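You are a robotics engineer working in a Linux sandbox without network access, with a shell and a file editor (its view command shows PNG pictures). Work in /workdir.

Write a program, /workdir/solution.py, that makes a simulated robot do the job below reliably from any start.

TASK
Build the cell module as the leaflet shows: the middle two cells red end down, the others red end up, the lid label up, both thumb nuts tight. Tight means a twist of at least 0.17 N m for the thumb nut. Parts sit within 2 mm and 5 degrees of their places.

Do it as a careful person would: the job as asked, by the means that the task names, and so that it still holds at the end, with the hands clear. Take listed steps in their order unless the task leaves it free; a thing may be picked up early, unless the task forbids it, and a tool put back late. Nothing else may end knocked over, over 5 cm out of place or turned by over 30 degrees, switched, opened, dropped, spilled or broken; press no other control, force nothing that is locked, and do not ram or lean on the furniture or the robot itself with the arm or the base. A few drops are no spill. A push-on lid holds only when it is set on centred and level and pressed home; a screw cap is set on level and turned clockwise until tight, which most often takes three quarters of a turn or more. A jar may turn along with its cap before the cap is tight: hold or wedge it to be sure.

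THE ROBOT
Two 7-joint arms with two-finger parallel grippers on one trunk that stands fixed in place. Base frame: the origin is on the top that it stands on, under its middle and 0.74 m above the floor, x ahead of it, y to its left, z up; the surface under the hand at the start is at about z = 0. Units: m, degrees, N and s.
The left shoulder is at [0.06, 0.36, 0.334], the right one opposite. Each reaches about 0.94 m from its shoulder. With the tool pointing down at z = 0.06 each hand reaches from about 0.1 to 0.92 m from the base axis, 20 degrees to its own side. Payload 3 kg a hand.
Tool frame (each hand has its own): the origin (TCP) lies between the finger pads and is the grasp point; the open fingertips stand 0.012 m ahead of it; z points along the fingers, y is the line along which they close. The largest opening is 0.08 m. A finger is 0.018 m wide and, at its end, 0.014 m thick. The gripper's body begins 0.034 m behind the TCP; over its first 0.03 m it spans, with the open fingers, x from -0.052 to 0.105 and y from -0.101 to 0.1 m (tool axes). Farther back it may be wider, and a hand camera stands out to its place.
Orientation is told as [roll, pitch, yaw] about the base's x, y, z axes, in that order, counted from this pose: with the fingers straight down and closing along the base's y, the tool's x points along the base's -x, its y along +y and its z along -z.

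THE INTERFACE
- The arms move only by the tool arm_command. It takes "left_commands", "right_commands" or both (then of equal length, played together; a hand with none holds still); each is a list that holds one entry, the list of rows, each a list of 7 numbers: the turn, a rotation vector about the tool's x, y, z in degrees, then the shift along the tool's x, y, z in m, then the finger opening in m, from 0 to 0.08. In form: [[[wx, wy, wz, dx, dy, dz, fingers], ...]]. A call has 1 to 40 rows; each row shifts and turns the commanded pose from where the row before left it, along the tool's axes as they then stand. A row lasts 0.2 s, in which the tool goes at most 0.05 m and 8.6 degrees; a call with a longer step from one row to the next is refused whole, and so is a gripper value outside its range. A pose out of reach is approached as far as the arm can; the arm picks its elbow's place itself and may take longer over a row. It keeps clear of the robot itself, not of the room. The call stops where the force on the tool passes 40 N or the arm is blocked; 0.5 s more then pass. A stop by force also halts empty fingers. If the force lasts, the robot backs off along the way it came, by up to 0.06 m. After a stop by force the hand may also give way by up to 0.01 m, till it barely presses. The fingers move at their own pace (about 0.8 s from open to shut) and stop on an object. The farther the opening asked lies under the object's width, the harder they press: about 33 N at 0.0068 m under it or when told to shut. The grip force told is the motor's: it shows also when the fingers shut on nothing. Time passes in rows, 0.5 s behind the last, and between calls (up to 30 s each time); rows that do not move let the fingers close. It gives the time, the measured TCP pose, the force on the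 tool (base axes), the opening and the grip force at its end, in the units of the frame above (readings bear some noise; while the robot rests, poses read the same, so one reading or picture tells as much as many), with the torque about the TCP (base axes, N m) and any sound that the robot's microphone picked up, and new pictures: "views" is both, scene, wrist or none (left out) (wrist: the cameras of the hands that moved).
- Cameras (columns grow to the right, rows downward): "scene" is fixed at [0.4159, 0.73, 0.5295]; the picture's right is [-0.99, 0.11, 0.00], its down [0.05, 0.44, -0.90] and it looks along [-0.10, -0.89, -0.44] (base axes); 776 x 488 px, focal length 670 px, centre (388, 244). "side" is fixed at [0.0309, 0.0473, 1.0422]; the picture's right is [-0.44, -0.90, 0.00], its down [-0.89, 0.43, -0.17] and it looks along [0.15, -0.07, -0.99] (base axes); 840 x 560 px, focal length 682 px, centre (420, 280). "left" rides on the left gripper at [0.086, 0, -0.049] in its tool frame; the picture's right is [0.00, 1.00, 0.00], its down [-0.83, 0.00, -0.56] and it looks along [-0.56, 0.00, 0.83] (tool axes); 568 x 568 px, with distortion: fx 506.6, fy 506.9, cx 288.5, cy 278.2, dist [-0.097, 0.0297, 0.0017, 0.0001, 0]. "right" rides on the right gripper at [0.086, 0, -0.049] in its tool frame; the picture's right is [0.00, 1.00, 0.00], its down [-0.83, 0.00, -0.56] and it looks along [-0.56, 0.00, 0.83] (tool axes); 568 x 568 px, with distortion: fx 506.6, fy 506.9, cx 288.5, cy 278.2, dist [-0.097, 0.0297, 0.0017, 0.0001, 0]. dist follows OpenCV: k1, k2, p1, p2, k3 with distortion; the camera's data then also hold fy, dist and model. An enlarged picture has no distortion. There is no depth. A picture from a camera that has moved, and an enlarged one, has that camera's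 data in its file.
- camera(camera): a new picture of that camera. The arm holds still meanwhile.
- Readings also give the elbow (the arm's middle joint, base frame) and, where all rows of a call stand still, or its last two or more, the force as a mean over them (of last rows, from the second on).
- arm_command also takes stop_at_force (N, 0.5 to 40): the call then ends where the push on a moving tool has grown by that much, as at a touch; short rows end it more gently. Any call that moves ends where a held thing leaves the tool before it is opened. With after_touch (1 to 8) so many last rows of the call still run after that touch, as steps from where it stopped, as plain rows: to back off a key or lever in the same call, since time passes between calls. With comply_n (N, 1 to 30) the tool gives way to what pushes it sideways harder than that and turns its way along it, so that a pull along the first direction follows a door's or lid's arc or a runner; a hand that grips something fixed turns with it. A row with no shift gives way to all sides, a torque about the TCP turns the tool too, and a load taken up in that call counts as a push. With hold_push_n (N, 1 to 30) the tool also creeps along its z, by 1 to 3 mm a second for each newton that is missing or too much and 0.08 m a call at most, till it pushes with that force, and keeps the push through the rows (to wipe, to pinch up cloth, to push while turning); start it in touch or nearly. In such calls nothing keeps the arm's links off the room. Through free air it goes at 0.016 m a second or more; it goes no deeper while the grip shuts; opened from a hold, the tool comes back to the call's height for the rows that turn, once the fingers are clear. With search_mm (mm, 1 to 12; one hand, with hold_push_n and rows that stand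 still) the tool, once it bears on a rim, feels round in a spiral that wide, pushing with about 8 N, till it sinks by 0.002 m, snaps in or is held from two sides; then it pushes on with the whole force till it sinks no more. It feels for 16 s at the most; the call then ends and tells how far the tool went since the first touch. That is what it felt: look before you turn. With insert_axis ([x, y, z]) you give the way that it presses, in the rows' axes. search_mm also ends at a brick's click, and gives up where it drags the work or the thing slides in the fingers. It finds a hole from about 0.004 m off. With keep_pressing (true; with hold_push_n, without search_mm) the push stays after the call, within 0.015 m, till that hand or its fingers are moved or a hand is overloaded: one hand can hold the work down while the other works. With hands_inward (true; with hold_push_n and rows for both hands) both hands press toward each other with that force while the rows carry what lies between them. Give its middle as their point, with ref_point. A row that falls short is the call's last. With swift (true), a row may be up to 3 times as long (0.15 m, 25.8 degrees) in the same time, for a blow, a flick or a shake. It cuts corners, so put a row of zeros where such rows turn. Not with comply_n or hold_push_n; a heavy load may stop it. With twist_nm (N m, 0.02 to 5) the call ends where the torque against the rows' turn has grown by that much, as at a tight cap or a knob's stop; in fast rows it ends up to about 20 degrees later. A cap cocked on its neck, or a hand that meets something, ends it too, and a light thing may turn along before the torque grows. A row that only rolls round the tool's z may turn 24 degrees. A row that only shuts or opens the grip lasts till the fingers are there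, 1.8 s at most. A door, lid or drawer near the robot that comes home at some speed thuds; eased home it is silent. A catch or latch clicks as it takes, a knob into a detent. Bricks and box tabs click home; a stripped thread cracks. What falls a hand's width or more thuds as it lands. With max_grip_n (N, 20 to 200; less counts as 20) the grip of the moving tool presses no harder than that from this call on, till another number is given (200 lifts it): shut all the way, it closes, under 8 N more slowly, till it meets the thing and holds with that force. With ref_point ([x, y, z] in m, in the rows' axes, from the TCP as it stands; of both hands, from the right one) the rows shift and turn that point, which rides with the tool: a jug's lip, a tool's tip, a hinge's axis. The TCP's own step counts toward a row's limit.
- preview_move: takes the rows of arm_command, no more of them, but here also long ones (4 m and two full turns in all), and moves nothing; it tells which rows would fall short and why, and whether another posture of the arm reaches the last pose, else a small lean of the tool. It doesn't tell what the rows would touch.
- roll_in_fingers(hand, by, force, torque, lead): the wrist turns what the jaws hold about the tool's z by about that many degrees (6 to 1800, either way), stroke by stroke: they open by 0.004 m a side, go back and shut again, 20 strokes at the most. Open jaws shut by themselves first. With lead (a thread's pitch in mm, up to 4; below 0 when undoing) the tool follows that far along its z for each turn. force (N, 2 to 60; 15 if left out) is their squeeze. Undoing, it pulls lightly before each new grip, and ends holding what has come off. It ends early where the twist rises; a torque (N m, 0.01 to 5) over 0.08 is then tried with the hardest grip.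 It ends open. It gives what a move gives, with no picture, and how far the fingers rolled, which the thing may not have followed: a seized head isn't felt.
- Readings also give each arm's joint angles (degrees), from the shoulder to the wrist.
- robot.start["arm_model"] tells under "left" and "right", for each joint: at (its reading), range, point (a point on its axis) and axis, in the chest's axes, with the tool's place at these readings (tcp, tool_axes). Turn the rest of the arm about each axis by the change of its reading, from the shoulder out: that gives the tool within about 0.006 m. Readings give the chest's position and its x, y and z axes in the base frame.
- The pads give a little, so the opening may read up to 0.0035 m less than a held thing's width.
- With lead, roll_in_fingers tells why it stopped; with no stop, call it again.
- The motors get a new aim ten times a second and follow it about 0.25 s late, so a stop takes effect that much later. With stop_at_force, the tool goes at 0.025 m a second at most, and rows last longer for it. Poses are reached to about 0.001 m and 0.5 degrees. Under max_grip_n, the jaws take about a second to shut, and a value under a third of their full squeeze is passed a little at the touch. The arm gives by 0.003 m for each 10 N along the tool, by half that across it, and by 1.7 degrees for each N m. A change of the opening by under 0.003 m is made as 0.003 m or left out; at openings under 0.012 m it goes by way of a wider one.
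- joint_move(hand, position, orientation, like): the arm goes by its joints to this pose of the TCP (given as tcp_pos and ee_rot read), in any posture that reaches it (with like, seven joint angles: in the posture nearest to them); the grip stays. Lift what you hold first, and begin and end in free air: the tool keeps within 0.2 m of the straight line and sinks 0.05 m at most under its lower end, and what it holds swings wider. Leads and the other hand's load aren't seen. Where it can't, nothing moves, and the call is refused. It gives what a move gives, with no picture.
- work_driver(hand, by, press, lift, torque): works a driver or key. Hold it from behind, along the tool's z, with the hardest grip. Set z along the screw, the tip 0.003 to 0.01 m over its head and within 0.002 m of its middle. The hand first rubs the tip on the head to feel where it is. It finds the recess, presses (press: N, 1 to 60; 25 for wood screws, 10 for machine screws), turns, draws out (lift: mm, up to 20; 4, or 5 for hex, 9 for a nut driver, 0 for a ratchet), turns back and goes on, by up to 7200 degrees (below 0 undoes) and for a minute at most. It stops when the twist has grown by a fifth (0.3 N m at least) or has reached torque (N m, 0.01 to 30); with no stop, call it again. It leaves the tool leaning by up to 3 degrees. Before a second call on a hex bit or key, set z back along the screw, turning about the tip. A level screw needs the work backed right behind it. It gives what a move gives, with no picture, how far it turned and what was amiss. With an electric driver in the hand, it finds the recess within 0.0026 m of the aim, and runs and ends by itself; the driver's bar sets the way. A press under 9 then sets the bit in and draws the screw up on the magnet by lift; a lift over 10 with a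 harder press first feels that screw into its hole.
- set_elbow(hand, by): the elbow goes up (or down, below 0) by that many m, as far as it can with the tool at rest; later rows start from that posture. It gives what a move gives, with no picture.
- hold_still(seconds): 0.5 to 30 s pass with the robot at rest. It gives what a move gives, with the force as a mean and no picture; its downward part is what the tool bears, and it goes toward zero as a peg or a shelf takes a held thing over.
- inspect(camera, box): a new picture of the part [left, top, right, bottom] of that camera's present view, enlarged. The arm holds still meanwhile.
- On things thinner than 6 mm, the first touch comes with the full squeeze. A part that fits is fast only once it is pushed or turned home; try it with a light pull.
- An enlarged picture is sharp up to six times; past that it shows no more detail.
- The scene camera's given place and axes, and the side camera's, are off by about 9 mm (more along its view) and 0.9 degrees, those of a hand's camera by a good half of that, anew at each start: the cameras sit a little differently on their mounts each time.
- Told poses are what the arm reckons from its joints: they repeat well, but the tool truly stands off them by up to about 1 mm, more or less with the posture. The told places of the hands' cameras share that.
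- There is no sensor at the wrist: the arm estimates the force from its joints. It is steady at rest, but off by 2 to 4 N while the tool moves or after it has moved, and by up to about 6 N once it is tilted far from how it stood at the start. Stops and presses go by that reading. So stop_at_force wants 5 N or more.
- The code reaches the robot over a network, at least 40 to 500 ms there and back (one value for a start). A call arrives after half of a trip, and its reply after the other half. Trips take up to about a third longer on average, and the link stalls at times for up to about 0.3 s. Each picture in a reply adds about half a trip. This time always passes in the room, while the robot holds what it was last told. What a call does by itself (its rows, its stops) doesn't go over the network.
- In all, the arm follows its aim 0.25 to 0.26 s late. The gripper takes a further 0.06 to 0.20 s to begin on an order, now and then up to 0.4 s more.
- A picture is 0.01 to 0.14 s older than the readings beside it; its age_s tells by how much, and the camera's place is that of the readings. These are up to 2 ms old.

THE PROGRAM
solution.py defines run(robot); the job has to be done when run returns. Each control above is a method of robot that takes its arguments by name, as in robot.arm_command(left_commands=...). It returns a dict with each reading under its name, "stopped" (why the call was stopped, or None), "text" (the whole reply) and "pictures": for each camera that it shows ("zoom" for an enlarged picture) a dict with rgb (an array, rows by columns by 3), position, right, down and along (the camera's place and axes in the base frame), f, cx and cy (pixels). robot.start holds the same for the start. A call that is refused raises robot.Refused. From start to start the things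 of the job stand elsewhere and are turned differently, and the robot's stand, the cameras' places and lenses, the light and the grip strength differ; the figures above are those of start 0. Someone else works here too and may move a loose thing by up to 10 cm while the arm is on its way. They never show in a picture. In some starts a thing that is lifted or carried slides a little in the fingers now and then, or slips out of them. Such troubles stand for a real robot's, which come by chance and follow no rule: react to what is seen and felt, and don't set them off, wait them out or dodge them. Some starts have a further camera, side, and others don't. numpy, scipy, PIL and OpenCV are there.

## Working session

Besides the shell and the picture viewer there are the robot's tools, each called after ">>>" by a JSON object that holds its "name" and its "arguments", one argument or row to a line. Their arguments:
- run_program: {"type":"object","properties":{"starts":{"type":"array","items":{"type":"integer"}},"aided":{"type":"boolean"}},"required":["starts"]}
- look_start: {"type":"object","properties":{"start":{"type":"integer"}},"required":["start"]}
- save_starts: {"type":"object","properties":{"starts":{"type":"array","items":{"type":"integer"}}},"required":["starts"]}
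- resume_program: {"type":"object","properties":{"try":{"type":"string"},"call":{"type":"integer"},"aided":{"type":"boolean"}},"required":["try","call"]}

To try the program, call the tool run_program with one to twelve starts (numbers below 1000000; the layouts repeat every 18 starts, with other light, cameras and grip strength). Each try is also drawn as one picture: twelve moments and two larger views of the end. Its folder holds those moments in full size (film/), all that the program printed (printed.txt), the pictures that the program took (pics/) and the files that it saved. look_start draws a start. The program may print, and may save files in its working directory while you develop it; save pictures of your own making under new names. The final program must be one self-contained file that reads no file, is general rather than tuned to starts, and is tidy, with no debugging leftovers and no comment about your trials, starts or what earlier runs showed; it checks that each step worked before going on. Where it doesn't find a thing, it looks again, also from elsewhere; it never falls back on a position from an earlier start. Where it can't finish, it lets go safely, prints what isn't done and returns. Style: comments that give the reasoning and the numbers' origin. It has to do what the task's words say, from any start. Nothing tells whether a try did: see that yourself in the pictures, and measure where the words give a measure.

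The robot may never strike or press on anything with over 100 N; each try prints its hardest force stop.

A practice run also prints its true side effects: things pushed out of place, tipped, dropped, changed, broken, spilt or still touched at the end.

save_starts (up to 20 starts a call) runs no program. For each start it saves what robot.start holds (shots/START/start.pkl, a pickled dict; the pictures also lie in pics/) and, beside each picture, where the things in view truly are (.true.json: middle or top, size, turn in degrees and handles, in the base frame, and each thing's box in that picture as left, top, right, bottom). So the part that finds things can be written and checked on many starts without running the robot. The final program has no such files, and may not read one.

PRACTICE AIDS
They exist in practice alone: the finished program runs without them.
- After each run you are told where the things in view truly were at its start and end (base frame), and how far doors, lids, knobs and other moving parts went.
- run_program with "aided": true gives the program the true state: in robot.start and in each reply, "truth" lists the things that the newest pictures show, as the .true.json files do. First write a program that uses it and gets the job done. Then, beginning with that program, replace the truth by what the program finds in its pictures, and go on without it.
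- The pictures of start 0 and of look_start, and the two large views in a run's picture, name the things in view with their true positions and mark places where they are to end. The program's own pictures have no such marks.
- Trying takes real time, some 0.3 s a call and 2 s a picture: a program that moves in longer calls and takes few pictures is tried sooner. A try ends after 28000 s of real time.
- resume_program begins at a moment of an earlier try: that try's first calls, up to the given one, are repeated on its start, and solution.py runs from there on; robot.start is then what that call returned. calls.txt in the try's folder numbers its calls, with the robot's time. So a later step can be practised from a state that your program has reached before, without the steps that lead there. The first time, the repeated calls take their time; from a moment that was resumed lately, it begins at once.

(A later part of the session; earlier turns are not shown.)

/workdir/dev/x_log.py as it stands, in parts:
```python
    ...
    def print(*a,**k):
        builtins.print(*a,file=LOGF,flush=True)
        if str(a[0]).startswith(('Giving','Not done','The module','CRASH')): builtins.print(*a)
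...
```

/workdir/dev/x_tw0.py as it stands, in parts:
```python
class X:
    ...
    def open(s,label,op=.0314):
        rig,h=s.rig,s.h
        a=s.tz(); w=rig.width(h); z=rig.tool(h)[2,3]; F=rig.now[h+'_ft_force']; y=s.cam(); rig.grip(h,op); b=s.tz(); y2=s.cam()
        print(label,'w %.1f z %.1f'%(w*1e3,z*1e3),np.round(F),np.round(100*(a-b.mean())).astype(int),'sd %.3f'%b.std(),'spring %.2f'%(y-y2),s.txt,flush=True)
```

```bash
cd /workdir && cp solution.py bak/solution_044_final.py && cat dev/verify.py && rm -f v/m.png; python3 dev/verify.py 044; ls -la v/m.png
```

```text
import sys,glob,cv2,numpy as np
# for each try of a batch: the last view of the six cells from the side, and the last close view of the module
out=[]
for d in sorted(glob.glob(f'/workdir/runs/{sys.argv[1]}_*')):
    fs=[f for f in sorted(glob.glob(d+'/pics/*.png'),key=lambda f:int(f.split('/')[-1].split('_')[0])) if ('left' in f or 'right' in f)]
    best=None
    for f in fs:
        im=cv2.imread(f); h=cv2.cvtColor(cv2.GaussianBlur(im,(5,5),0),cv2.COLOR_BGR2HSV)
        red=(((h[...,0]<5)|(h[...,0]>172))&(h[...,1]>140)&(h[...,2]>40)).astype(np.uint8)
        n,l,st,c=cv2.connectedComponentsWithStats(red)
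        big=st[1:,4]>700
        if big.sum()>=2:
            cc=c[1:][big]; spread=np.ptp(cc,axis=0).max()
            sc=st[1:,4][big].sum() if spread<330 and cc[:,1].max()<440 else 0
            if sc and (best is None or sc>best[0]): best=(sc,f,cc.mean(0))
    for f,c in ((best[1],best[2]),(fs[-1],None)):
        im=(255*(cv2.imread(f)/255.)**.7).astype(np.uint8)
        if c is not None:
            x,y=np.clip(c.astype(int),190,568-190); im=im[y-190:y+190,x-190:x+190]
        im=cv2.resize(im,(236,236),interpolation=cv2.INTER_AREA); cv2.putText(im,d.split('start')[1]+' '+f.split('/')[-1][:-4],(4,14),0,.5,(0,255,255),1); out.append(im)
while len(out)%6: out.append(out[0]*0)
cv2.imwrite('/workdir/v/m.png',np.vstack([np.hstack(out[i:i+6]) for i in range(0,len(out),6)]))
-rw-r--r-- 1 agent agent 1948001 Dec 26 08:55 v/m.png
```

View /workdir/v/m.png

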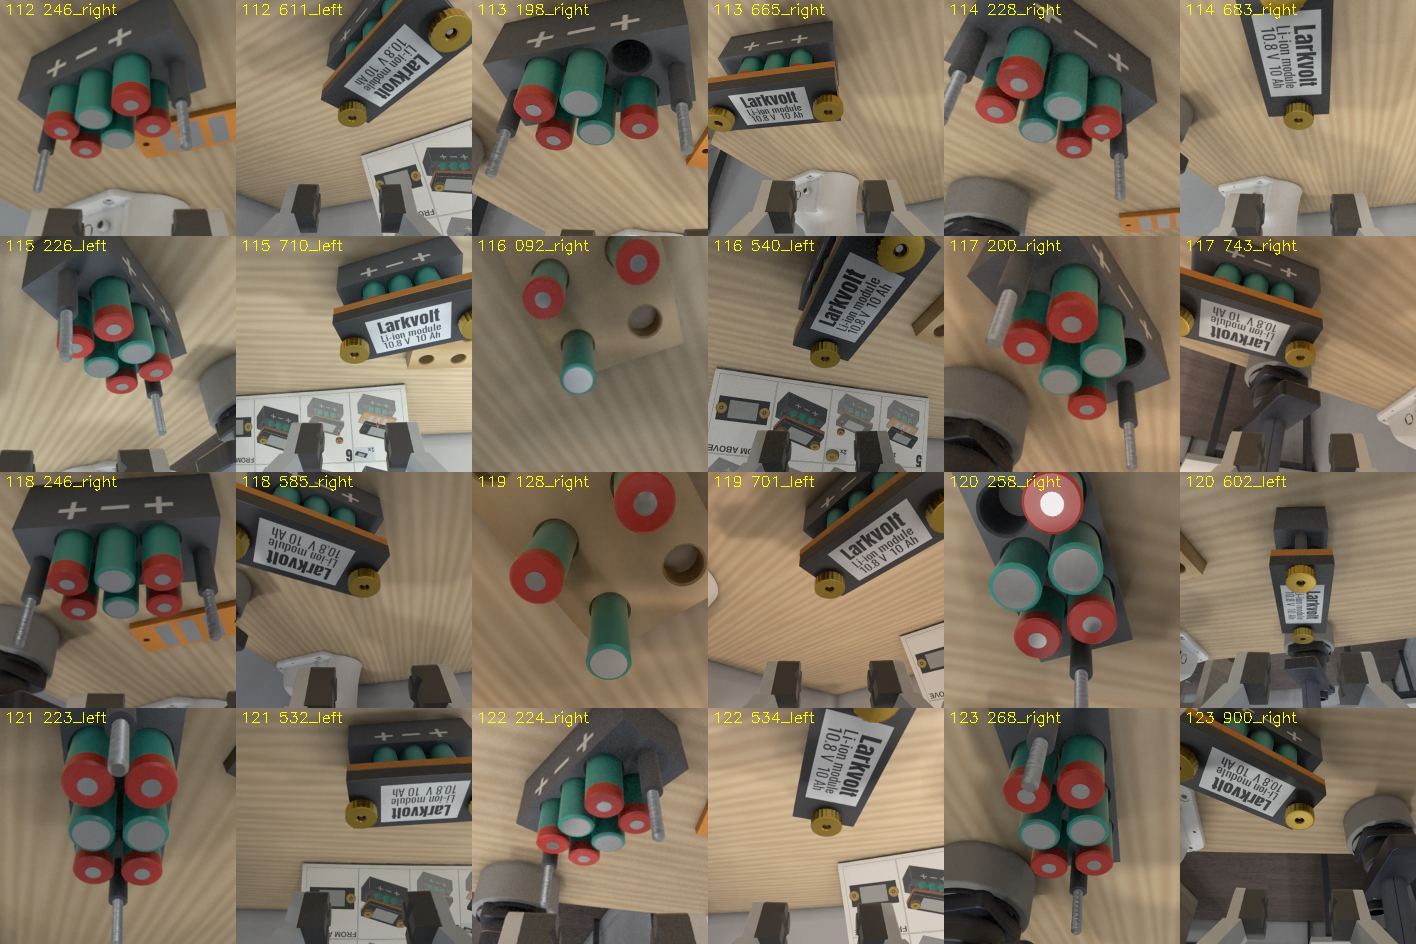

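```bash
cd /workdir && cat > dev/verify2.py <<'E'
import sys,glob,cv2,numpy as np
# pictures with the most separate red ends, for given tries
out=[]
for s in sys.argv[2:]:
    d=f'/workdir/runs/{sys.argv[1]}_start{s}'
    fs=[f for f in sorted(glob.glob(d+'/pics/*.png'),key=lambda f:int(f.split('/')[-1].split('_')[0])) if ('left' in f or 'right' in f)]
    c=[]
    for f in fs:
        im=cv2.imread(f); h=cv2.cvtColor(cv2.GaussianBlur(im,(5,5),0),cv2.COLOR_BGR2HSV)
        red=(((h[...,0]<5)|(h[...,0]>172))&(h[...,1]>140)&(h[...,2]>40)).astype(np.uint8)
        if red.sum()>3000: c.append(f)
    for f in c[-5:]:
        im=(255*(cv2.imread(f)/255.)**.7).astype(np.uint8)
        im=cv2.resize(im,(270,270),interpolation=cv2.INTER_AREA); cv2.putText(im,s+' '+f.split('/')[-1][:-4],(4,14),0,.5,(0,255,255),1); out.append(im)
cv2.imwrite('/workdir/v/m2.png',np.vstack([np.hstack(out[i:i+5]) for i in range(0,len(out),5)]))
E
rm -f v/m2.png; python3 dev/verify2.py 044 113 116 117 119 120; for s in 112 113 114 115 116 117 118 119 120 121 122 123; do echo $s $(grep -i -h "hardest\|force stop" runs/044_start$s/printed.txt | tail -1); done; ls runs/044_start112
```

```text
112
113
114
115
116
117
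118
119
120
121
122
123
calls.txt
film
film.png
pics
printed.txt
solution.py
```

View /workdir/v/m2.png

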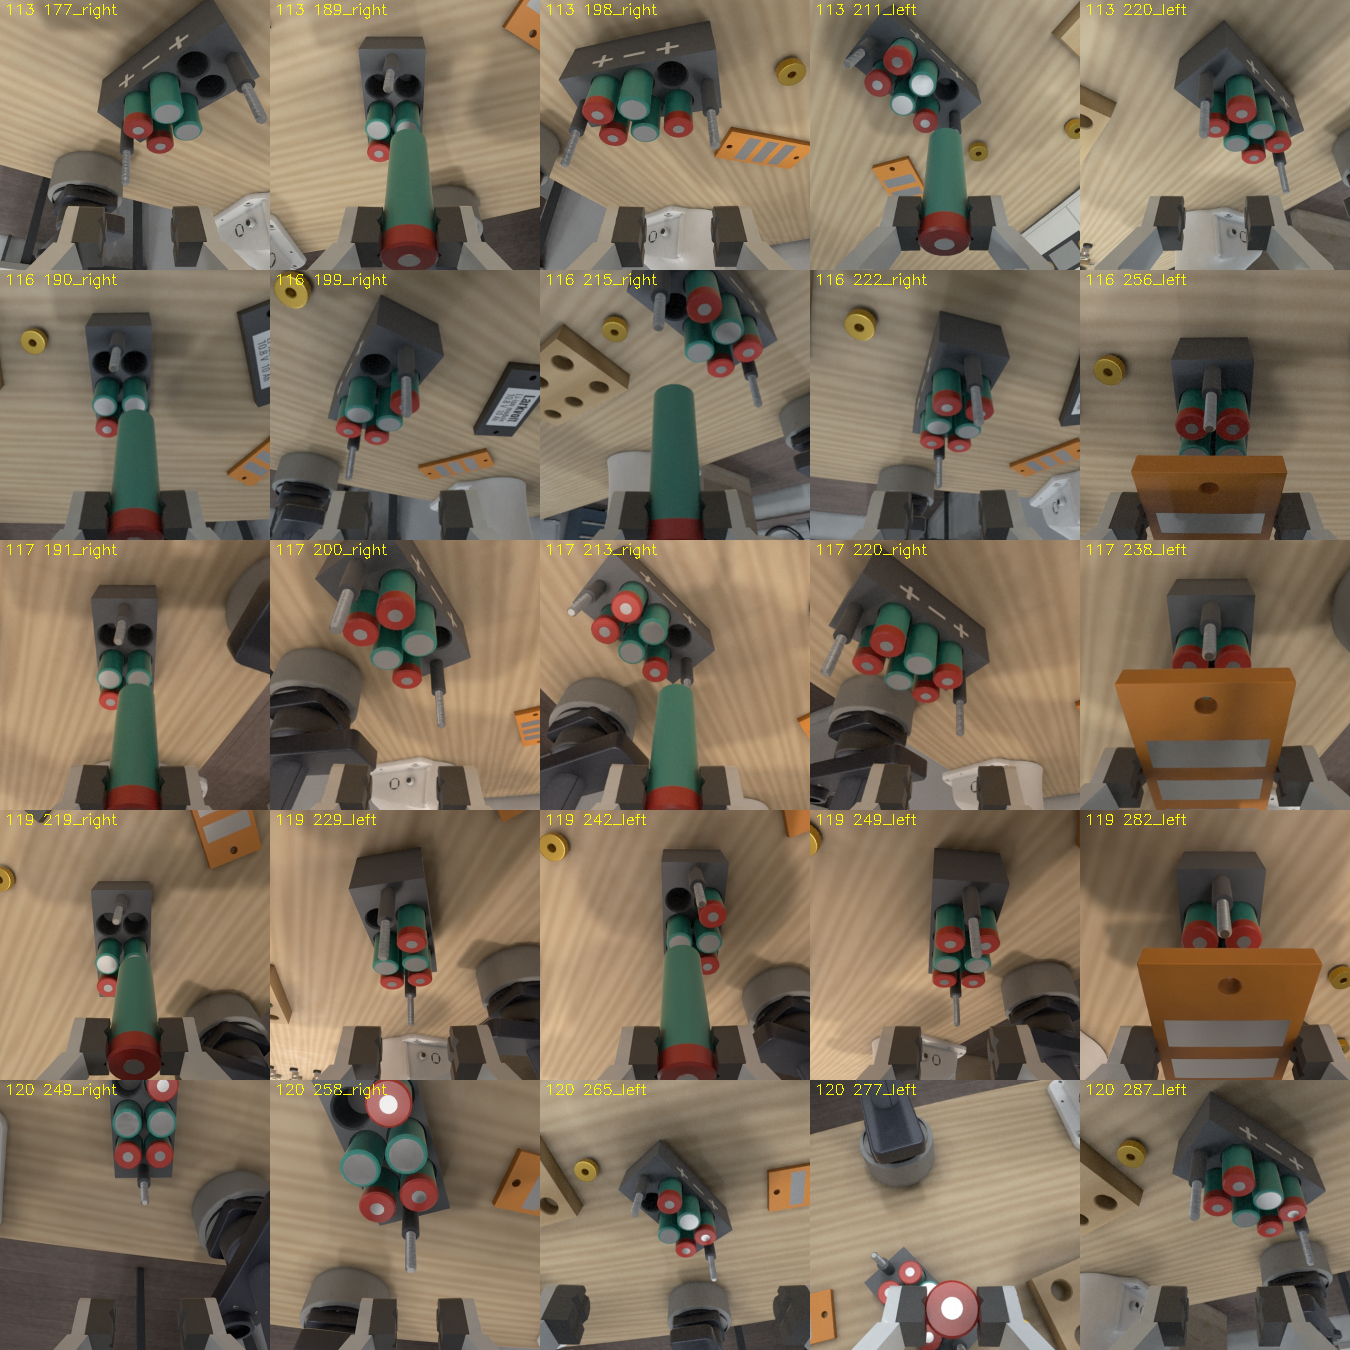

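```bash
cd /workdir && cmp solution.py runs/044_start123/solution.py && echo same; tail -25 runs/044_start112/calls.txt | cut -c1-220; cat runs/044_start112/printed.txt | tail -5
```

```text
same
540 964.2 s arm_command
541 965.1 s arm_command
542 966.0 s arm_command
543 967.0 s arm_command
544 968.9 s arm_command
545 969.7 s arm_command
546 970.7 s arm_command
547 971.8 s hold_still
548 971.8 s camera
549 973.2 s arm_command
550 974.4 s arm_command
551 975.2 s arm_command
552 976.2 s arm_command
553 977.7 s arm_command
554 978.5 s arm_command
555 979.5 s arm_command
556 980.5 s hold_still
557 980.6 s camera
558 982.3 s arm_command
559 983.7 s joint_move
560 984.8 s hold_still
561 984.9 s camera
562 987.1 s hold_still
563 988.9 s joint_move
564 990.7 s joint_move
the plate: the plate is not in the fingers; trying again
The module is built and both nuts are tight.
```

```bash
cd /workdir && grep -n -i "trial\|truth\|debug\|aided\|earlier run\|start [0-9]\|open(\|imwrite\|pickle\|TODO\|print(" solution.py; sed -n 1,140p solution.py
```

```text
972:    def is_open(self, point):
1071:                    or not self.room.is_open(spot)):
1074:            others, trials = self.beside(None, held), []
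1084:                        trials.append(self.home_in(view, rough.thing, others, 0.01))
1085:            best = max(trials, key=lambda match: match.score * match.support, default=None)
2211:                print(f"{what}: {setback}; trying again")
2318:            print(f"Giving up: {reason}.")
2320:    print(f"Not done: {', '.join(left)}." if left else "The module is built and both nuts are tight.")
"""Builds the cell module: six cells, the contact plate, the lid and two thumb nuts.

The hand cameras find the parts by colour and fit edge models of them; each camera's mount is
calibrated on the way. A sphere model of the arms picks grasps and paths that keep off the room.
Lengths are in m and angles in radians, unless a name or a comment says otherwise.
"""
import contextlib
import copy
import itertools
from dataclasses import dataclass, replace
from functools import cached_property, reduce

import cv2
import numpy as np
from scipy.ndimage import distance_transform_edt, map_coordinates
from scipy.spatial.distance import cdist
from scipy.spatial.transform import Rotation

HANDS = ("left", "right")
UP = np.array([0.0, 0.0, 1.0])
DEG = np.pi / 180
SPINS = np.arange(0, 360, 15) * DEG


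# ---------------------------------------------------------------- poses (4 x 4 matrices)

def turn(axis, angle):
    """Rotation matrices about the x, y or z axis (0, 1, 2), for one angle or an array of them."""
    angle = np.asarray(angle, float)
    out = np.zeros(angle.shape + (3, 3))
    i, j = (axis + 1) % 3, (axis + 2) % 3
    out[..., axis, axis] = 1
    out[..., i, i] = out[..., j, j] = np.cos(angle)
    out[..., j, i] = np.sin(angle)
    out[..., i, j] = -np.sin(angle)
    return out


def pose(place=(0, 0, 0), axes=np.eye(3)):
    place, axes = np.asarray(place, float), np.asarray(axes, float)
    out = np.zeros(np.broadcast_shapes(place.shape[:-1], axes.shape[:-2]) + (4, 4))
    out[..., :3, :3], out[..., :3, 3], out[..., 3, 3] = axes, place, 1
    return out


def nudge(six):
    """The pose of a shift (first three numbers) and a rotation vector (last three)."""
    return pose(six[:3], Rotation.from_rotvec(six[3:]).as_matrix())


def apply(frame, points):
    return points @ np.swapaxes(frame[..., :3, :3], -1, -2) + frame[..., None, :3, 3]


def raised(frame, by):
    return pose(UP * by) @ frame


def unit(v):
    return v / np.maximum(np.linalg.norm(v, axis=-1, keepdims=True), 1e-12)


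def apart(a, b):
    """Distance and angle between two poses."""
    return (np.linalg.norm(a[:3, 3] - b[:3, 3]),
            Rotation.from_matrix(a[:3, :3].T @ b[:3, :3]).magnitude())


def alike(a, b, distance, angle):
    return np.less(apart(a, b), (distance, angle)).all()


def between(a, b, stride=0.02, swing=10 * DEG):
    """Evenly spaced poses from a to b."""
    distance, angle = apart(a, b)
    shares = np.linspace(0, 1, int(max(distance / stride, angle / swing)) + 2)[:, None]
    twist = Rotation.from_matrix(b[:3, :3] @ a[:3, :3].T).as_rotvec()
    return pose(a[:3, 3] + shares * (b - a)[:3, 3], Rotation.from_rotvec(shares * twist).as_matrix() @ a[:3, :3])


def heading(frame):
    return np.arctan2(frame[1, 0], frame[0, 0])


inv = np.linalg.inv
FINGERS_DOWN = np.diag([-1.0, 1.0, -1.0])


def tool_pose(place, yaw, lean=0.0):
    """Fingers down, closing level. A lean above 0 lifts the camera's side of the hand."""
    return pose(place, turn(2, yaw) @ turn(1, lean) @ FINGERS_DOWN)


# ---------------------------------------------------------------- the arms' kinematics and shape

# Modified Denavit-Hartenberg rows (a, d, alpha) that reproduce robot.start["arm_model"].
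LINKS = [(0, 0.333, 0), (0, 0, -90), (0, 0.316, 90), (0.0825, 0, 90), (-0.0825, 0.384, -90),
         (0, 0, 90), (0.088, 0, 90)]
LINK_STEPS = [pose((a, 0, 0), turn(0, alpha * DEG)) @ pose((0, 0, d)) for a, d, alpha in LINKS]
TOOL_STEP = pose((0, 0, 0.207), turn(2, 135 * DEG))
# The readings count some joints the other way round and two of them from another zero.
JOINT_SIGNS = {"left": np.array([-1, 1, -1, -1, -1, -1, -1]), "right": np.array([1, 1, 1, -1, 1, -1, 1])}
JOINT_ZEROS = np.array([0, 0, 0, 0, 0, 180, 45])


def beads(a, b, radius, count):
    """A row of spheres (x, y, z, radius) from a to b."""
    return [(*p, radius) for p in np.linspace(a, b, count)]


# Spheres round each link in its own frame, from the shoulder to the tool (which the seventh link
# rides with). The hand's follow the task's figures and the pictures of it.
LINK_SPHERES = [np.array(s, float) for s in (
    [(0, 0, -0.19, 0.062), (0, 0, -0.13, 0.062), (0, -0.04, -0.07, 0.06), (0, -0.07, 0, 0.06)],
    [(0, 0, 0.07, 0.06), (0, 0, 0, 0.06), (0, -0.07, 0.035, 0.06), (0, -0.13, 0, 0.06), (0, -0.18, 0, 0.06)],
    [(0, 0, -0.09, 0.06), (0.035, 0.03, -0.045, 0.06), (0.0825, 0.055, 0, 0.06)],
    [(0, 0, 0, 0.06), (0, 0, 0.055, 0.06), (-0.045, 0.04, 0.03, 0.06), (-0.0825, 0.1, 0, 0.06)],
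    [(0, 0, -0.22, 0.06), (0, 0.035, -0.18, 0.055), (0, 0.07, -0.13, 0.043), (0, 0.085, -0.07, 0.043),
     (0, 0.08, 0, 0.055), (0, 0.03, 0, 0.052)],
    [(0, 0, 0.005, 0.052), (0.045, 0.005, 0, 0.052), (0.088, 0.04, 0, 0.048), (0.088, -0.015, 0, 0.05)])]
HAND_SPHERES = np.array(
    [(0, 0, -0.135, 0.05), (-0.012, -0.07, -0.122, 0.028), (0.012, -0.07, -0.122, 0.028)]
    + beads((0, -0.084, -0.054), (0, 0.084, -0.054), 0.022, 9)
    + beads((0, -0.08, -0.08), (0, 0.08, -0.08), 0.027, 7)
    + beads((0, -0.075, -0.1), (0, 0.075, -0.1), 0.03, 5)
    + beads((-0.036, -0.025, -0.058), (-0.036, 0.025, -0.058), 0.02, 3)
    + beads((0.035, 0, -0.083), (0.07, 0, -0.064), 0.011, 3) + [(0.086, 0, -0.053, 0.024)])


def finger_spheres(opening):
    """Fingers 18 mm wide and 14 mm thick whose tips stand 12 mm ahead of the TCP."""
    out = []
    for side in (-1, 1):
        y = side * (opening / 2 + 0.007)
        for x in (-0.003, 0.003):
            out += beads((x, y, 0.005), (x, y, -0.006), 0.007, 2)
        out += beads((0, y + side * 0.006, -0.016), (0, y + side * 0.009, -0.03), 0.011, 2)
    return np.array(out)
```

```bash
cd /workdir && python3 - <<'E'
import glob,re
for d in sorted(glob.glob('runs/044_*')):
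    seq=''.join({'arm_command':'a','hold_still':'h','camera':'c','joint_move':'j'}.get(l.split()[-1],'?') for l in open(d+'/calls.txt') if l.strip())
    print(d[-3:], [len(re.findall('hc',m.group())) for m in re.finditer(r'(?<=hc)(a{6,8}hc){1,}',seq)][-2:])
E
```

```text
112 [3, 3]
113 [11, 10]
114 [1, 6]
115 [1, 9]
116 [2, 2]
117 [13, 14]
118 [2, 2]
119 [9, 9]
120 [2, 2]
121 [2, 2]
122 [2, 2]
123 [1, 6]
```

```bash
cd /workdir && python3 - <<'E'
import glob,re
for s in (112,114,115,123):
    d=f'runs/044_start{s}'
    seq=''.join({'arm_command':'a','hold_still':'h','camera':'c','joint_move':'j','preview_move':'p'}.get(l.split()[-1],'?') for l in open(d+'/calls.txt') if l.strip())
    print(s, re.sub(r'a{3,}',lambda m:f'a{len(m.group())}',seq[-440:]))
E
```

```text
112 a3jjhcajhca4jjhca4jjhcajjjjhca4jhca4jjhcajhca4jhca4jjhcajhca4jhca4jjhcajjjhca3haahcajjhca6hcjhcajhca3hca3hcajhca3hcajjhca4jhcajjhca3hcajjhca4jhcajjhca4jjhcapa4jhcajjhcapa64hca7hca7hca7hcajjjhcajjhca4jjjhcapa4jjhcajjhcapa71hca7hca7hca7hcajhchjj
114 hcajjjjjhca5hcajjhca3hcajjjhca4jjjjjhcajhcaahaajjjhchajhca3hcajjhca4jjhcajjhca4jhca4hcajjjhca4jjjhcapa4jhcajjhcapa71hca7hca7hca7hca7hca7hca7hcajhcajjhca6hcajjhca4jjjhcapa4jjjhcajjjhcapa71hca7hca7hca7hca7hca7hca7hcajhchj
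115 ca4jhcajjjhca3hca3hcajjjhca3hcajjjhca4jhcajhca4jjhcapa4jjhcajjhcapa71hca7hca7hca7hca7hca7hca7hca7hca7hca7hcajjjhcajjhca6hcajjhca4jjhcapa3jjhcajjhcapa71hca7hca7hca7hca7hca7hca7hca7hca7hca7hcajhchjj
123 a4hca7hca7hca7hca7hca7hca7hca7hca7hca7hca7hca7hca7hca7hcajjhcajhca4jjjjhcapa4jhcajjjjhcapa117hca7hca7hca7hca7hca7hca7hchaajjjjjhca6hcjjhcajhcapa15hca7hca7hca7hca7hca7hca7hcajhchjjj
```

>>> {"name": "run_program", "arguments": {
  "starts": [50218,71345,120906,203771,318464,427053,555128,610397,702846,813559,904212,987655]
}}

```text
start 50218: the program ran to its end; ended at 800 s after 481 calls; force stops 0; side effects: none; picture: runs/045_start50218/film.png
truly, at the start (base frame, m): cell case middle [0.127, 0.056, 0.051], turned 80.0 degrees; battery cell middle [0.389, 0.294, 0.035], turned -13.0 degrees; battery cell middle [0.31, 0.162, 0.041], turned -90.0 degrees; battery cell middle [0.36, 0.212, 0.041], turned -90.0 degrees; battery cell middle [0.31, 0.112, 0.041], turned -90.0 degrees; battery cell middle [0.36, 0.162, 0.041], turned -90.0 degrees; battery cell middle [0.448, -0.03, 0.035], turned -118.0 degrees; contact plate middle [0.148, -0.089, 0.004], turned 137.0 degrees; module lid middle [0.37, -0.178, 0.006], turned -14.0 degrees; thumb nut middle [0.35, -0.071, 0.007], turned -6.0 degrees; thumb nut middle [0.362, 0.029, 0.007], turned -78.0 degrees; leaflet middle [0.591, -0.017, 0.133], turned -91.0 degrees; cell block middle [0.335, 0.162, 0.012], turned -90.0 degrees
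truly, at the end (base frame, m): cell case middle [0.13, 0.057, 0.051], turned 77.0 degrees; battery cell middle [0.123, 0.084, 0.039], turned -42.0 degrees; battery cell middle [0.112, 0.035, 0.039], turned -73.0 degrees; battery cell middle [0.117, 0.06, 0.039], turned -163.0 degrees; battery cell middle [0.142, 0.054, 0.039], turned -73.0 degrees; battery cell middle [0.136, 0.029, 0.039], turned -43.0 degrees; battery cell middle [0.148, 0.078, 0.039], turned -87.0 degrees; contact plate middle [0.13, 0.056, 0.078], turned -103.0 degrees; module lid middle [0.13, 0.057, 0.088], turned 77.0 degrees; thumb nut middle [0.141, 0.104, 0.1], turned -42.0 degrees; thumb nut middle [0.118, 0.009, 0.1], turned -78.0 degrees
The module is built and both nuts are tight.

start 71345: the program ran to its end; ended at 984 s after 503 calls; force stops 0; side effects: none; picture: runs/045_start71345/film.png
truly, at the start (base frame, m): cell case middle [0.174, -0.067, 0.051], turned 116.0 degrees; battery cell middle [0.253, 0.255, 0.035], turned 67.0 degrees; battery cell middle [0.332, 0.154, 0.041], turned -86.0 degrees; battery cell middle [0.378, 0.208, 0.041], turned -86.0 degrees; battery cell middle [0.335, 0.105, 0.041], turned -86.0 degrees; battery cell middle [0.382, 0.158, 0.041], turned -86.0 degrees; battery cell middle [0.438, 0.103, 0.035], turned -104.0 degrees; contact plate middle [0.151, -0.228, 0.004], turned -41.0 degrees; module lid middle [0.304, -0.202, 0.006], turned 73.0 degrees; thumb nut middle [0.317, -0.07, 0.007], turned 51.0 degrees; thumb nut middle [0.407, -0.168, 0.007], turned -100.0 degrees; leaflet middle [0.592, -0.008, 0.133], turned -97.0 degrees; cell block middle [0.357, 0.156, 0.012], turned -86.0 degrees
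truly, at the end (base frame, m): cell case middle [0.169, -0.068, 0.051], turned 109.0 degrees; battery cell middle [0.172, -0.04, 0.039], turned -4.0 degrees; battery cell middle [0.188, -0.087, 0.039], turned -128.0 degrees; battery cell middle [0.18, -0.063, 0.039], turned -127.0 degrees; battery cell middle [0.157, -0.072, 0.039], turned -127.0 degrees; battery cell middle [0.149, -0.048, 0.039], turned 158.0 degrees; battery cell middle [0.165, -0.096, 0.039], turned -146.0 degrees; contact plate middle [0.168, -0.068, 0.078], turned -71.0 degrees; module lid middle [0.168, -0.068, 0.088], turned 109.0 degrees; thumb nut middle [0.153, -0.021, 0.1], turned 149.0 degrees; thumb nut middle [0.184, -0.114, 0.1], turned -144.0 degrees
The module is built and both nuts are tight.

start 120906: the program ran to its end; ended at 1023 s after 544 calls; force stops 0; side effects: none; picture: runs/045_start120906/film.png
truly, at the start (base frame, m): cell case middle [0.132, -0.04, 0.051], turned 8.0 degrees; battery cell middle [0.066, 0.198, 0.035], turned 142.0 degrees; battery cell middle [0.206, 0.134, 0.041], turned -79.0 degrees; battery cell middle [0.245, 0.192, 0.041], turned -79.0 degrees; battery cell middle [0.215, 0.084, 0.041], turned -79.0 degrees; battery cell middle [0.255, 0.143, 0.041], turned -79.0 degrees; battery cell middle [0.256, -0.024, 0.035], turned 134.0 degrees; contact plate middle [0.136, -0.18, 0.004], turned -8.0 degrees; module lid middle [0.259, -0.279, 0.006], turned -173.0 degrees; thumb nut middle [0.301, -0.192, 0.007], turned -126.0 degrees; thumb nut middle [0.328, -0.05, 0.007], turned -87.0 degrees; leaflet middle [0.546, -0.005, 0.133], turned -99.0 degrees; cell block middle [0.23, 0.138, 0.012], turned -79.0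 degrees
truly, at the end (base frame, m): cell case middle [0.228, -0.07, 0.051], turned -53.0 degrees; battery cell middle [0.254, -0.083, 0.039], turned -165.0 degrees; battery cell middle [0.223, -0.043, 0.039], turned -147.0 degrees; battery cell middle [0.238, -0.063, 0.039], turned -117.0 degrees; battery cell middle [0.218, -0.078, 0.039], turned -102.0 degrees; battery cell middle [0.233, -0.098, 0.039], turned -116.0 degrees; battery cell middle [0.203, -0.058, 0.039], turned 112.0 degrees; contact plate middle [0.228, -0.071, 0.078], turned -53.0 degrees; module lid middle [0.228, -0.071, 0.088], turned 127.0 degrees; thumb nut middle [0.199, -0.031, 0.1], turned 28.0 degrees; thumb nut middle [0.258, -0.109, 0.1], turned -147.0 degrees
The module is built and both nuts are tight.

start 203771: the program ran to its end; ended at 909 s after 531 calls; force stops 0; side effects: none; picture: runs/045_start203771/film.png
truly, at the start (base frame, m): cell case middle [0.174, -0.067, 0.051], turned 115.0 degrees; battery cell middle [0.253, 0.255, 0.035], turned 67.0 degrees; battery cell middle [0.332, 0.154, 0.041], turned -86.0 degrees; battery cell middle [0.378, 0.208, 0.041], turned -86.0 degrees; battery cell middle [0.335, 0.104, 0.041], turned -86.0 degrees; battery cell middle [0.382, 0.158, 0.041], turned -86.0 degrees; battery cell middle [0.438, 0.103, 0.035], turned -104.0 degrees; contact plate middle [0.151, -0.229, 0.004], turned -41.0 degrees; module lid middle [0.304, -0.202, 0.006], turned 73.0 degrees; thumb nut middle [0.317, -0.07, 0.007], turned 51.0 degrees; thumb nut middle [0.407, -0.169, 0.007], turned -100.0 degrees; leaflet middle [0.592, -0.008, 0.133], turned -97.0 degrees; cell block middle [0.357, 0.156, 0.012], turned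 -86.0 degrees
truly, at the end (base frame, m): cell case middle [0.173, -0.068, 0.051], turned 113.0 degrees; battery cell middle [0.194, -0.086, 0.039], turned 46.0 degrees; battery cell middle [0.152, -0.05, 0.039], turned 163.0 degrees; battery cell middle [0.185, -0.063, 0.039], turned -123.0 degrees; battery cell middle [0.162, -0.072, 0.039], turned -123.0 degrees; battery cell middle [0.175, -0.04, 0.039], turned -152.0 degrees; battery cell middle [0.172, -0.096, 0.039], turned -143.0 degrees; contact plate middle [0.173, -0.068, 0.078], turned -67.0 degrees; module lid middle [0.173, -0.067, 0.088], turned 114.0 degrees; thumb nut middle [0.154, -0.023, 0.1], turned -144.0 degrees; thumb nut middle [0.193, -0.113, 0.1], turned -108.0 degrees
The module is built and both nuts are tight.

start 318464: the program ran to its end; ended at 833 s after 404 calls; force stops 0; side effects: none; picture: runs/045_start318464/film.png
truly, at the start (base frame, m): cell case middle [0.269, -0.01, 0.051], turned 0.0 degrees; battery cell middle [0.185, 0.287, 0.035], turned -9.0 degrees; battery cell middle [0.285, 0.199, 0.041], turned -100.0 degrees; battery cell middle [0.343, 0.24, 0.041], turned -100.0 degrees; battery cell middle [0.277, 0.15, 0.041], turned -100.0 degrees; battery cell middle [0.335, 0.191, 0.041], turned -100.0 degrees; battery cell middle [0.468, 0.132, 0.035], turned 45.0 degrees; contact plate middle [0.127, -0.212, 0.004], turned -33.0 degrees; module lid middle [0.285, -0.169, 0.006], turned -157.0 degrees; thumb nut middle [0.304, 0.077, 0.007], turned 98.0 degrees; thumb nut middle [0.399, -0.023, 0.007], turned -148.0 degrees; leaflet middle [0.61, 0.048, 0.133], turned -90.0 degrees; cell block middle [0.31, 0.195, 0.012],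 turned -100.0 degrees
truly, at the end (base frame, m): cell case middle [0.269, -0.01, 0.051], turned 0.0 degrees; battery cell middle [0.185, 0.287, 0.035], turned -9.0 degrees; battery cell middle [0.285, 0.199, 0.041], turned -100.0 degrees; battery cell middle [0.312, 0.257, 0.035], turned -120.0 degrees; battery cell middle [0.269, -0.022, 0.039], turned -126.0 degrees; battery cell middle [0.335, 0.191, 0.041], turned -100.0 degrees; battery cell middle [0.468, 0.132, 0.035], turned 45.0 degrees; contact plate middle [0.127, -0.212, 0.004], turned -33.0 degrees; module lid middle [0.285, -0.169, 0.006], turned -157.0 degrees; thumb nut middle [0.304, 0.077, 0.007], turned 98.0 degrees; thumb nut middle [0.399, -0.023, 0.007], turned -148.0 degrees
cell 1: a move was stopped: stopped in row 5 (right hand): the held thing left the tool; the commanded pose is now the measured one; trying again
cell 1: a move was stopped: stopped in row 6 (right hand): the held thing left the tool; the commanded pose is now the measured one; trying again
Giving up: no cell was found.
Not done: cell 2, cell 3, cell 4, cell 5, cell 6, the plate, the lid, nut 1, nut 2.

start 427053: the program ran to its end; ended at 922 s after 605 calls; force stops 0; side effects: none; picture: runs/045_start427053/film.png
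truly, at the start (base frame, m): cell case middle [0.285, -0.055, 0.051], turned -91.0 degrees; battery cell middle [0.101, 0.123, 0.035], turned 79.0 degrees; battery cell middle [0.308, 0.225, 0.041], turned -97.0 degrees; battery cell middle [0.364, 0.269, 0.041], turned -97.0 degrees; battery cell middle [0.302, 0.176, 0.041], turned -97.0 degrees; battery cell middle [0.358, 0.219, 0.041], turned -97.0 degrees; battery cell middle [0.437, 0.116, 0.035], turned 167.0 degrees; contact plate middle [0.21, -0.252, 0.004], turned 65.0 degrees; module lid middle [0.358, -0.243, 0.006], turned 76.0 degrees; thumb nut middle [0.279, 0.093, 0.007], turned -135.0 degrees; thumb nut middle [0.429, 0.012, 0.007], turned 61.0 degrees; leaflet middle [0.59, -0.085, 0.133], turned -89.0 degrees; cell block middle [0.333, 0.222, 0.012], turned -97.0 degrees
truly, at the end (base frame, m): cell case middle [0.285, -0.055, 0.051], turned -95.0 degrees; battery cell middle [0.27, -0.079, 0.039], turned -92.0 degrees; battery cell middle [0.295, -0.082, 0.039], turned -102.0 degrees; battery cell middle [0.272, -0.054, 0.039], turned -103.0 degrees; battery cell middle [0.297, -0.056, 0.039], turned -162.0 degrees; battery cell middle [0.299, -0.032, 0.039], turned -176.0 degrees; battery cell middle [0.274, -0.029, 0.039], turned 27.0 degrees; contact plate middle [0.285, -0.055, 0.078], turned 85.0 degrees; module lid middle [0.284, -0.055, 0.088], turned 85.0 degrees; thumb nut middle [0.289, -0.007, 0.1], turned -90.0 degrees; thumb nut middle [0.28, -0.104, 0.1], turned -24.0 degrees
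nut 2: the nut is not in the fingers; trying again
The module is built and both nuts are tight.

start 555128: the program ran to its end; ended at 993 s after 542 calls; force stops 0; side effects: none; picture: runs/045_start555128/film.png
truly, at the start (base frame, m): cell case middle [0.269, -0.01, 0.051], turned 0.0 degrees; battery cell middle [0.185, 0.287, 0.035], turned -9.0 degrees; battery cell middle [0.285, 0.199, 0.041], turned -100.0 degrees; battery cell middle [0.343, 0.24, 0.041], turned -100.0 degrees; battery cell middle [0.277, 0.15, 0.041], turned -100.0 degrees; battery cell middle [0.335, 0.19, 0.041], turned -100.0 degrees; battery cell middle [0.468, 0.131, 0.035], turned 45.0 degrees; contact plate middle [0.127, -0.213, 0.004], turned -33.0 degrees; module lid middle [0.285, -0.169, 0.006], turned -157.0 degrees; thumb nut middle [0.304, 0.077, 0.007], turned 98.0 degrees; thumb nut middle [0.399, -0.023, 0.007], turned -148.0 degrees; leaflet middle [0.61, 0.048, 0.133], turned -90.0 degrees; cell block middle [0.31, 0.195, 0.012], turned -100.0 degrees
truly, at the end (base frame, m): cell case middle [0.291, -0.032, 0.051], turned -76.0 degrees; battery cell middle [0.309, -0.053, 0.039], turned -100.0 degrees; battery cell middle [0.273, -0.011, 0.039], turned 161.0 degrees; battery cell middle [0.279, -0.035, 0.039], turned 170.0 degrees; battery cell middle [0.303, -0.029, 0.039], turned 49.0 degrees; battery cell middle [0.285, -0.059, 0.039], turned 139.0 degrees; battery cell middle [0.297, -0.005, 0.039], turned -31.0 degrees; contact plate middle [0.291, -0.031, 0.078], turned 104.0 degrees; module lid middle [0.291, -0.032, 0.088], turned 104.0 degrees; thumb nut middle [0.303, -0.079, 0.1], turned 93.0 degrees; thumb nut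 middle [0.279, 0.016, 0.1], turned -87.0 degrees
the plate: a move was stopped: stopped (left hand): the held thing left the tool; the commanded pose is now the measured one; trying again
The module is built and both nuts are tight.

start 610397: the program ran to its end; ended at 416 s after 185 calls; force stops 0; side effects: none; picture: runs/045_start610397/film.png
truly, at the start (base frame, m): cell case middle [0.336, -0.642, 0.051], turned -104.0 degrees; battery cell middle [0.116, -0.155, 0.035], turned 87.0 degrees; battery cell middle [0.28, -0.251, 0.041], turned -85.0 degrees; battery cell middle [0.325, -0.197, 0.041], turned -85.0 degrees; battery cell middle [0.284, -0.3, 0.041], turned -85.0 degrees; battery cell middle [0.329, -0.246, 0.041], turned -85.0 degrees; battery cell middle [0.3, -0.368, 0.035], turned 51.0 degrees; contact plate middle [0.174, -0.452, 0.004], turned 111.0 degrees; module lid middle [0.096, -0.634, 0.006], turned 96.0 degrees; thumb nut middle [0.299, -0.424, 0.007], turned -159.0 degrees; thumb nut middle [0.302, -0.506, 0.007], turned -94.0 degrees
truly, at the end (base frame, m): cell case middle [0.336, -0.642, 0.051], turned -104.0 degrees; battery cell middle [0.354, -0.621, 0.039], turned -48.0 degrees; battery cell middle [0.342, -0.669, 0.039], turned -40.0 degrees; battery cell middle [0.324, -0.639, 0.039], turned 127.0 degrees; battery cell middle [0.347, -0.645, 0.039], turned -160.0 degrees; battery cell middle [0.318, -0.663, 0.039], turned -98.0 degrees; battery cell middle [0.388, -0.594, 0.011], turned -4.0 degrees; contact plate middle [0.174, -0.452, 0.004], turned 111.0 degrees; module lid middle [0.096, -0.634, 0.006], turned 96.0 degrees; thumb nut middle [0.299, -0.424, 0.007], turned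 -159.0 degrees; thumb nut middle [0.302, -0.506, 0.007], turned -94.0 degrees
cell 3: a move was stopped: stopped (right hand): the held thing left the tool; the commanded pose is now the measured one; trying again
cell 3: the part is not in its seat; trying again
Giving up: no hand can take a part for cell 6.
Not done: cell 6, the plate, the lid, nut 1, nut 2.

start 702846: the program ran to its end; ended at 1466 s after 752 calls; force stops 0; side effects: none; picture: runs/045_start702846/film.png
truly, at the start (base frame, m): cell case middle [0.132, -0.04, 0.051], turned 8.0 degrees; battery cell middle [0.066, 0.198, 0.035], turned 142.0 degrees; battery cell middle [0.206, 0.134, 0.041], turned -79.0 degrees; battery cell middle [0.245, 0.192, 0.041], turned -79.0 degrees; battery cell middle [0.215, 0.084, 0.041], turned -79.0 degrees; battery cell middle [0.255, 0.143, 0.041], turned -79.0 degrees; battery cell middle [0.256, -0.024, 0.035], turned 134.0 degrees; contact plate middle [0.136, -0.18, 0.004], turned -8.0 degrees; module lid middle [0.259, -0.279, 0.006], turned -173.0 degrees; thumb nut middle [0.301, -0.192, 0.007], turned -126.0 degrees; thumb nut middle [0.328, -0.05, 0.007], turned -87.0 degrees; leaflet middle [0.546, -0.005, 0.133], turned -99.0 degrees
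truly, at the end (base frame, m): cell case middle [0.205, -0.069, 0.051], turned -84.0 degrees; battery cell middle [0.195, -0.095, 0.039], turned -31.0 degrees; battery cell middle [0.215, -0.043, 0.039], turned -179.0 degrees; battery cell middle [0.218, -0.067, 0.039], turned -141.0 degrees; battery cell middle [0.193, -0.07, 0.039], turned -163.0 degrees; battery cell middle [0.22, -0.093, 0.039], turned -116.0 degrees; battery cell middle [0.19, -0.045, 0.039], turned 81.0 degrees; contact plate middle [0.205, -0.069, 0.078], turned -84.0 degrees; module lid middle [0.205, -0.068, 0.088], turned 96.0 degrees; thumb nut middle [0.21, -0.117, 0.1], turned -114.0 degrees; thumb nut middle [0.2, -0.02, 0.1], turned -12.0 degrees
cell 1: a move was stopped: stopped in row 4 (right hand): the held thing left the tool; the commanded pose is now the measured one; trying again
cell 4: a move was stopped: stopped in row 4 (right hand): the held thing left the tool; the commanded pose is now the measured one; trying again
The module is built and both nuts are tight.

start 813559: the program ran to its end; ended at 1040 s after 657 calls; force stops 0; side effects: none; picture: runs/045_start813559/film.png
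truly, at the start (base frame, m): cell case middle [0.222, -0.132, 0.051], turned -78.0 degrees; battery cell middle [0.116, 0.168, 0.035], turned -179.0 degrees; battery cell middle [0.304, 0.19, 0.041], turned -89.0 degrees; battery cell middle [0.353, 0.241, 0.041], turned -89.0 degrees; battery cell middle [0.305, 0.14, 0.041], turned -89.0 degrees; battery cell middle [0.354, 0.191, 0.041], turned -89.0 degrees; battery cell middle [0.429, 0.07, 0.035], turned 151.0 degrees; contact plate middle [0.186, 0.042, 0.004], turned -48.0 degrees; module lid middle [0.32, -0.068, 0.006], turned -100.0 degrees; thumb nut middle [0.4, -0.011, 0.007], turned -85.0 degrees; thumb nut middle [0.41, -0.139, 0.007], turned 59.0 degrees; leaflet middle [0.571, -0.086, 0.133], turned -93.0 degrees; cell block middle [0.329, 0.191, 0.012], turned -89.0 degrees
truly, at the end (base frame, m): cell case middle [0.226, -0.135, 0.051], turned -91.0 degrees; battery cell middle [0.238, -0.16, 0.039], turned -104.0 degrees; battery cell middle [0.214, -0.159, 0.039], turned 148.0 degrees; battery cell middle [0.214, -0.135, 0.039], turned -104.0 degrees; battery cell middle [0.239, -0.136, 0.039], turned -135.0 degrees; battery cell middle [0.24, -0.111, 0.039], turned -122.0 degrees; battery cell middle [0.214, -0.11, 0.039], turned 14.0 degrees; contact plate middle [0.226, -0.135, 0.078], turned -92.0 degrees; module lid middle [0.226, -0.135, 0.088], turned -91.0 degrees; thumb nut middle [0.227, -0.086, 0.1], turned -96.0 degrees; thumb nut middle [0.226, -0.184, 0.1], turned -7.0 degrees
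nut 2: the nut is not in the fingers; trying again
The module is built and both nuts are tight.

start 904212: the program ran to its end; ended at 1146 s after 681 calls; force stops 0; side effects: none; picture: runs/045_start904212/film.png
truly, at the start (base frame, m): cell case middle [0.132, -0.04, 0.051], turned 8.0 degrees; battery cell middle [0.066, 0.198, 0.035], turned 142.0 degrees; battery cell middle [0.206, 0.134, 0.041], turned -79.0 degrees; battery cell middle [0.245, 0.192, 0.041], turned -79.0 degrees; battery cell middle [0.215, 0.084, 0.041], turned -79.0 degrees; battery cell middle [0.255, 0.143, 0.041], turned -79.0 degrees; battery cell middle [0.256, -0.024, 0.035], turned 134.0 degrees; contact plate middle [0.136, -0.18, 0.004], turned -8.0 degrees; module lid middle [0.259, -0.279, 0.006], turned -173.0 degrees; thumb nut middle [0.301, -0.192, 0.007], turned -126.0 degrees; thumb nut middle [0.328, -0.05, 0.007], turned -87.0 degrees; leaflet middle [0.546, -0.005, 0.133], turned -99.0 degrees; cell block middle [0.23, 0.138, 0.012], turned -79.0 degrees
truly, at the end (base frame, m): cell case middle [0.268, -0.088, 0.051], turned -64.0 degrees; battery cell middle [0.267, -0.116, 0.039], turned 169.0 degrees; battery cell middle [0.269, -0.06, 0.039], turned -143.0 degrees; battery cell middle [0.279, -0.082, 0.039], turned -126.0 degrees; battery cell middle [0.257, -0.093, 0.039], turned -143.0 degrees; battery cell middle [0.29, -0.104, 0.039], turned -82.0 degrees; battery cell middle [0.246, -0.071, 0.039], turned 101.0 degrees; contact plate middle [0.268, -0.088, 0.078], turned 116.0 degrees; module lid middle [0.267, -0.088, 0.088], turned 116.0 degrees; thumb nut middle [0.289, -0.132, 0.1], turned -69.0 degrees; thumb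 nut middle [0.247, -0.044, 0.1], turned -7.0 degrees
cell 4: a move was stopped: stopped in row 4 (right hand): the held thing left the tool; the commanded pose is now the measured one; trying again
The module is built and both nuts are tight.

start 987655: the program ran to its end; ended at 1096 s after 629 calls; force stops 0; side effects: none; picture: runs/045_start987655/film.png
truly, at the start (base frame, m): cell case middle [0.222, -0.132, 0.051], turned -78.0 degrees; battery cell middle [0.116, 0.168, 0.035], turned -179.0 degrees; battery cell middle [0.304, 0.19, 0.041], turned -89.0 degrees; battery cell middle [0.353, 0.241, 0.041], turned -89.0 degrees; battery cell middle [0.305, 0.14, 0.041], turned -89.0 degrees; battery cell middle [0.354, 0.191, 0.041], turned -89.0 degrees; battery cell middle [0.429, 0.07, 0.035], turned 151.0 degrees; contact plate middle [0.186, 0.042, 0.004], turned -48.0 degrees; module lid middle [0.32, -0.068, 0.006], turned -100.0 degrees; thumb nut middle [0.4, -0.011, 0.007], turned -85.0 degrees; thumb nut middle [0.41, -0.139, 0.007], turned 59.0 degrees; leaflet middle [0.571, -0.086, 0.133], turned -93.0 degrees; cell block middle [0.329, 0.191, 0.012], turned -89.0 degrees
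truly, at the end (base frame, m): cell case middle [0.232, -0.133, 0.051], turned -89.0 degrees; battery cell middle [0.22, -0.158, 0.039], turned -74.0 degrees; battery cell middle [0.22, -0.108, 0.039], turned 137.0 degrees; battery cell middle [0.219, -0.133, 0.039], turned -101.0 degrees; battery cell middle [0.245, -0.133, 0.039], turned 147.0 degrees; battery cell middle [0.245, -0.158, 0.039], turned -76.0 degrees; battery cell middle [0.245, -0.108, 0.039], turned 91.0 degrees; contact plate middle [0.232, -0.133, 0.078], turned -89.0 degrees; module lid middle [0.232, -0.133, 0.088], turned -89.0 degrees; thumb nut middle [0.233, -0.182, 0.1], turned 179.0 degrees; thumb nut middle [0.232, -0.084, 0.1], turned 10.0 degrees
cell 1: a move was stopped: stopped in row 4 (left hand): the held thing left the tool; the commanded pose is now the measured one; trying again
cell 1: a move was stopped: stopped in row 6 (left hand): the held thing left the tool; the commanded pose is now the measured one; trying again
cell 2: the cell is not where it was; trying again
cell 2: the case or the cell has shifted; trying again
cell 4: a move was stopped: stopped (left hand): the held thing left the tool; the commanded pose is now the measured one; trying again
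nut 1: a move was stopped: stopped in row 5 (left hand): the held thing left the tool; the commanded pose is now the measured one; trying again
The module is built and both nuts are tight.
```

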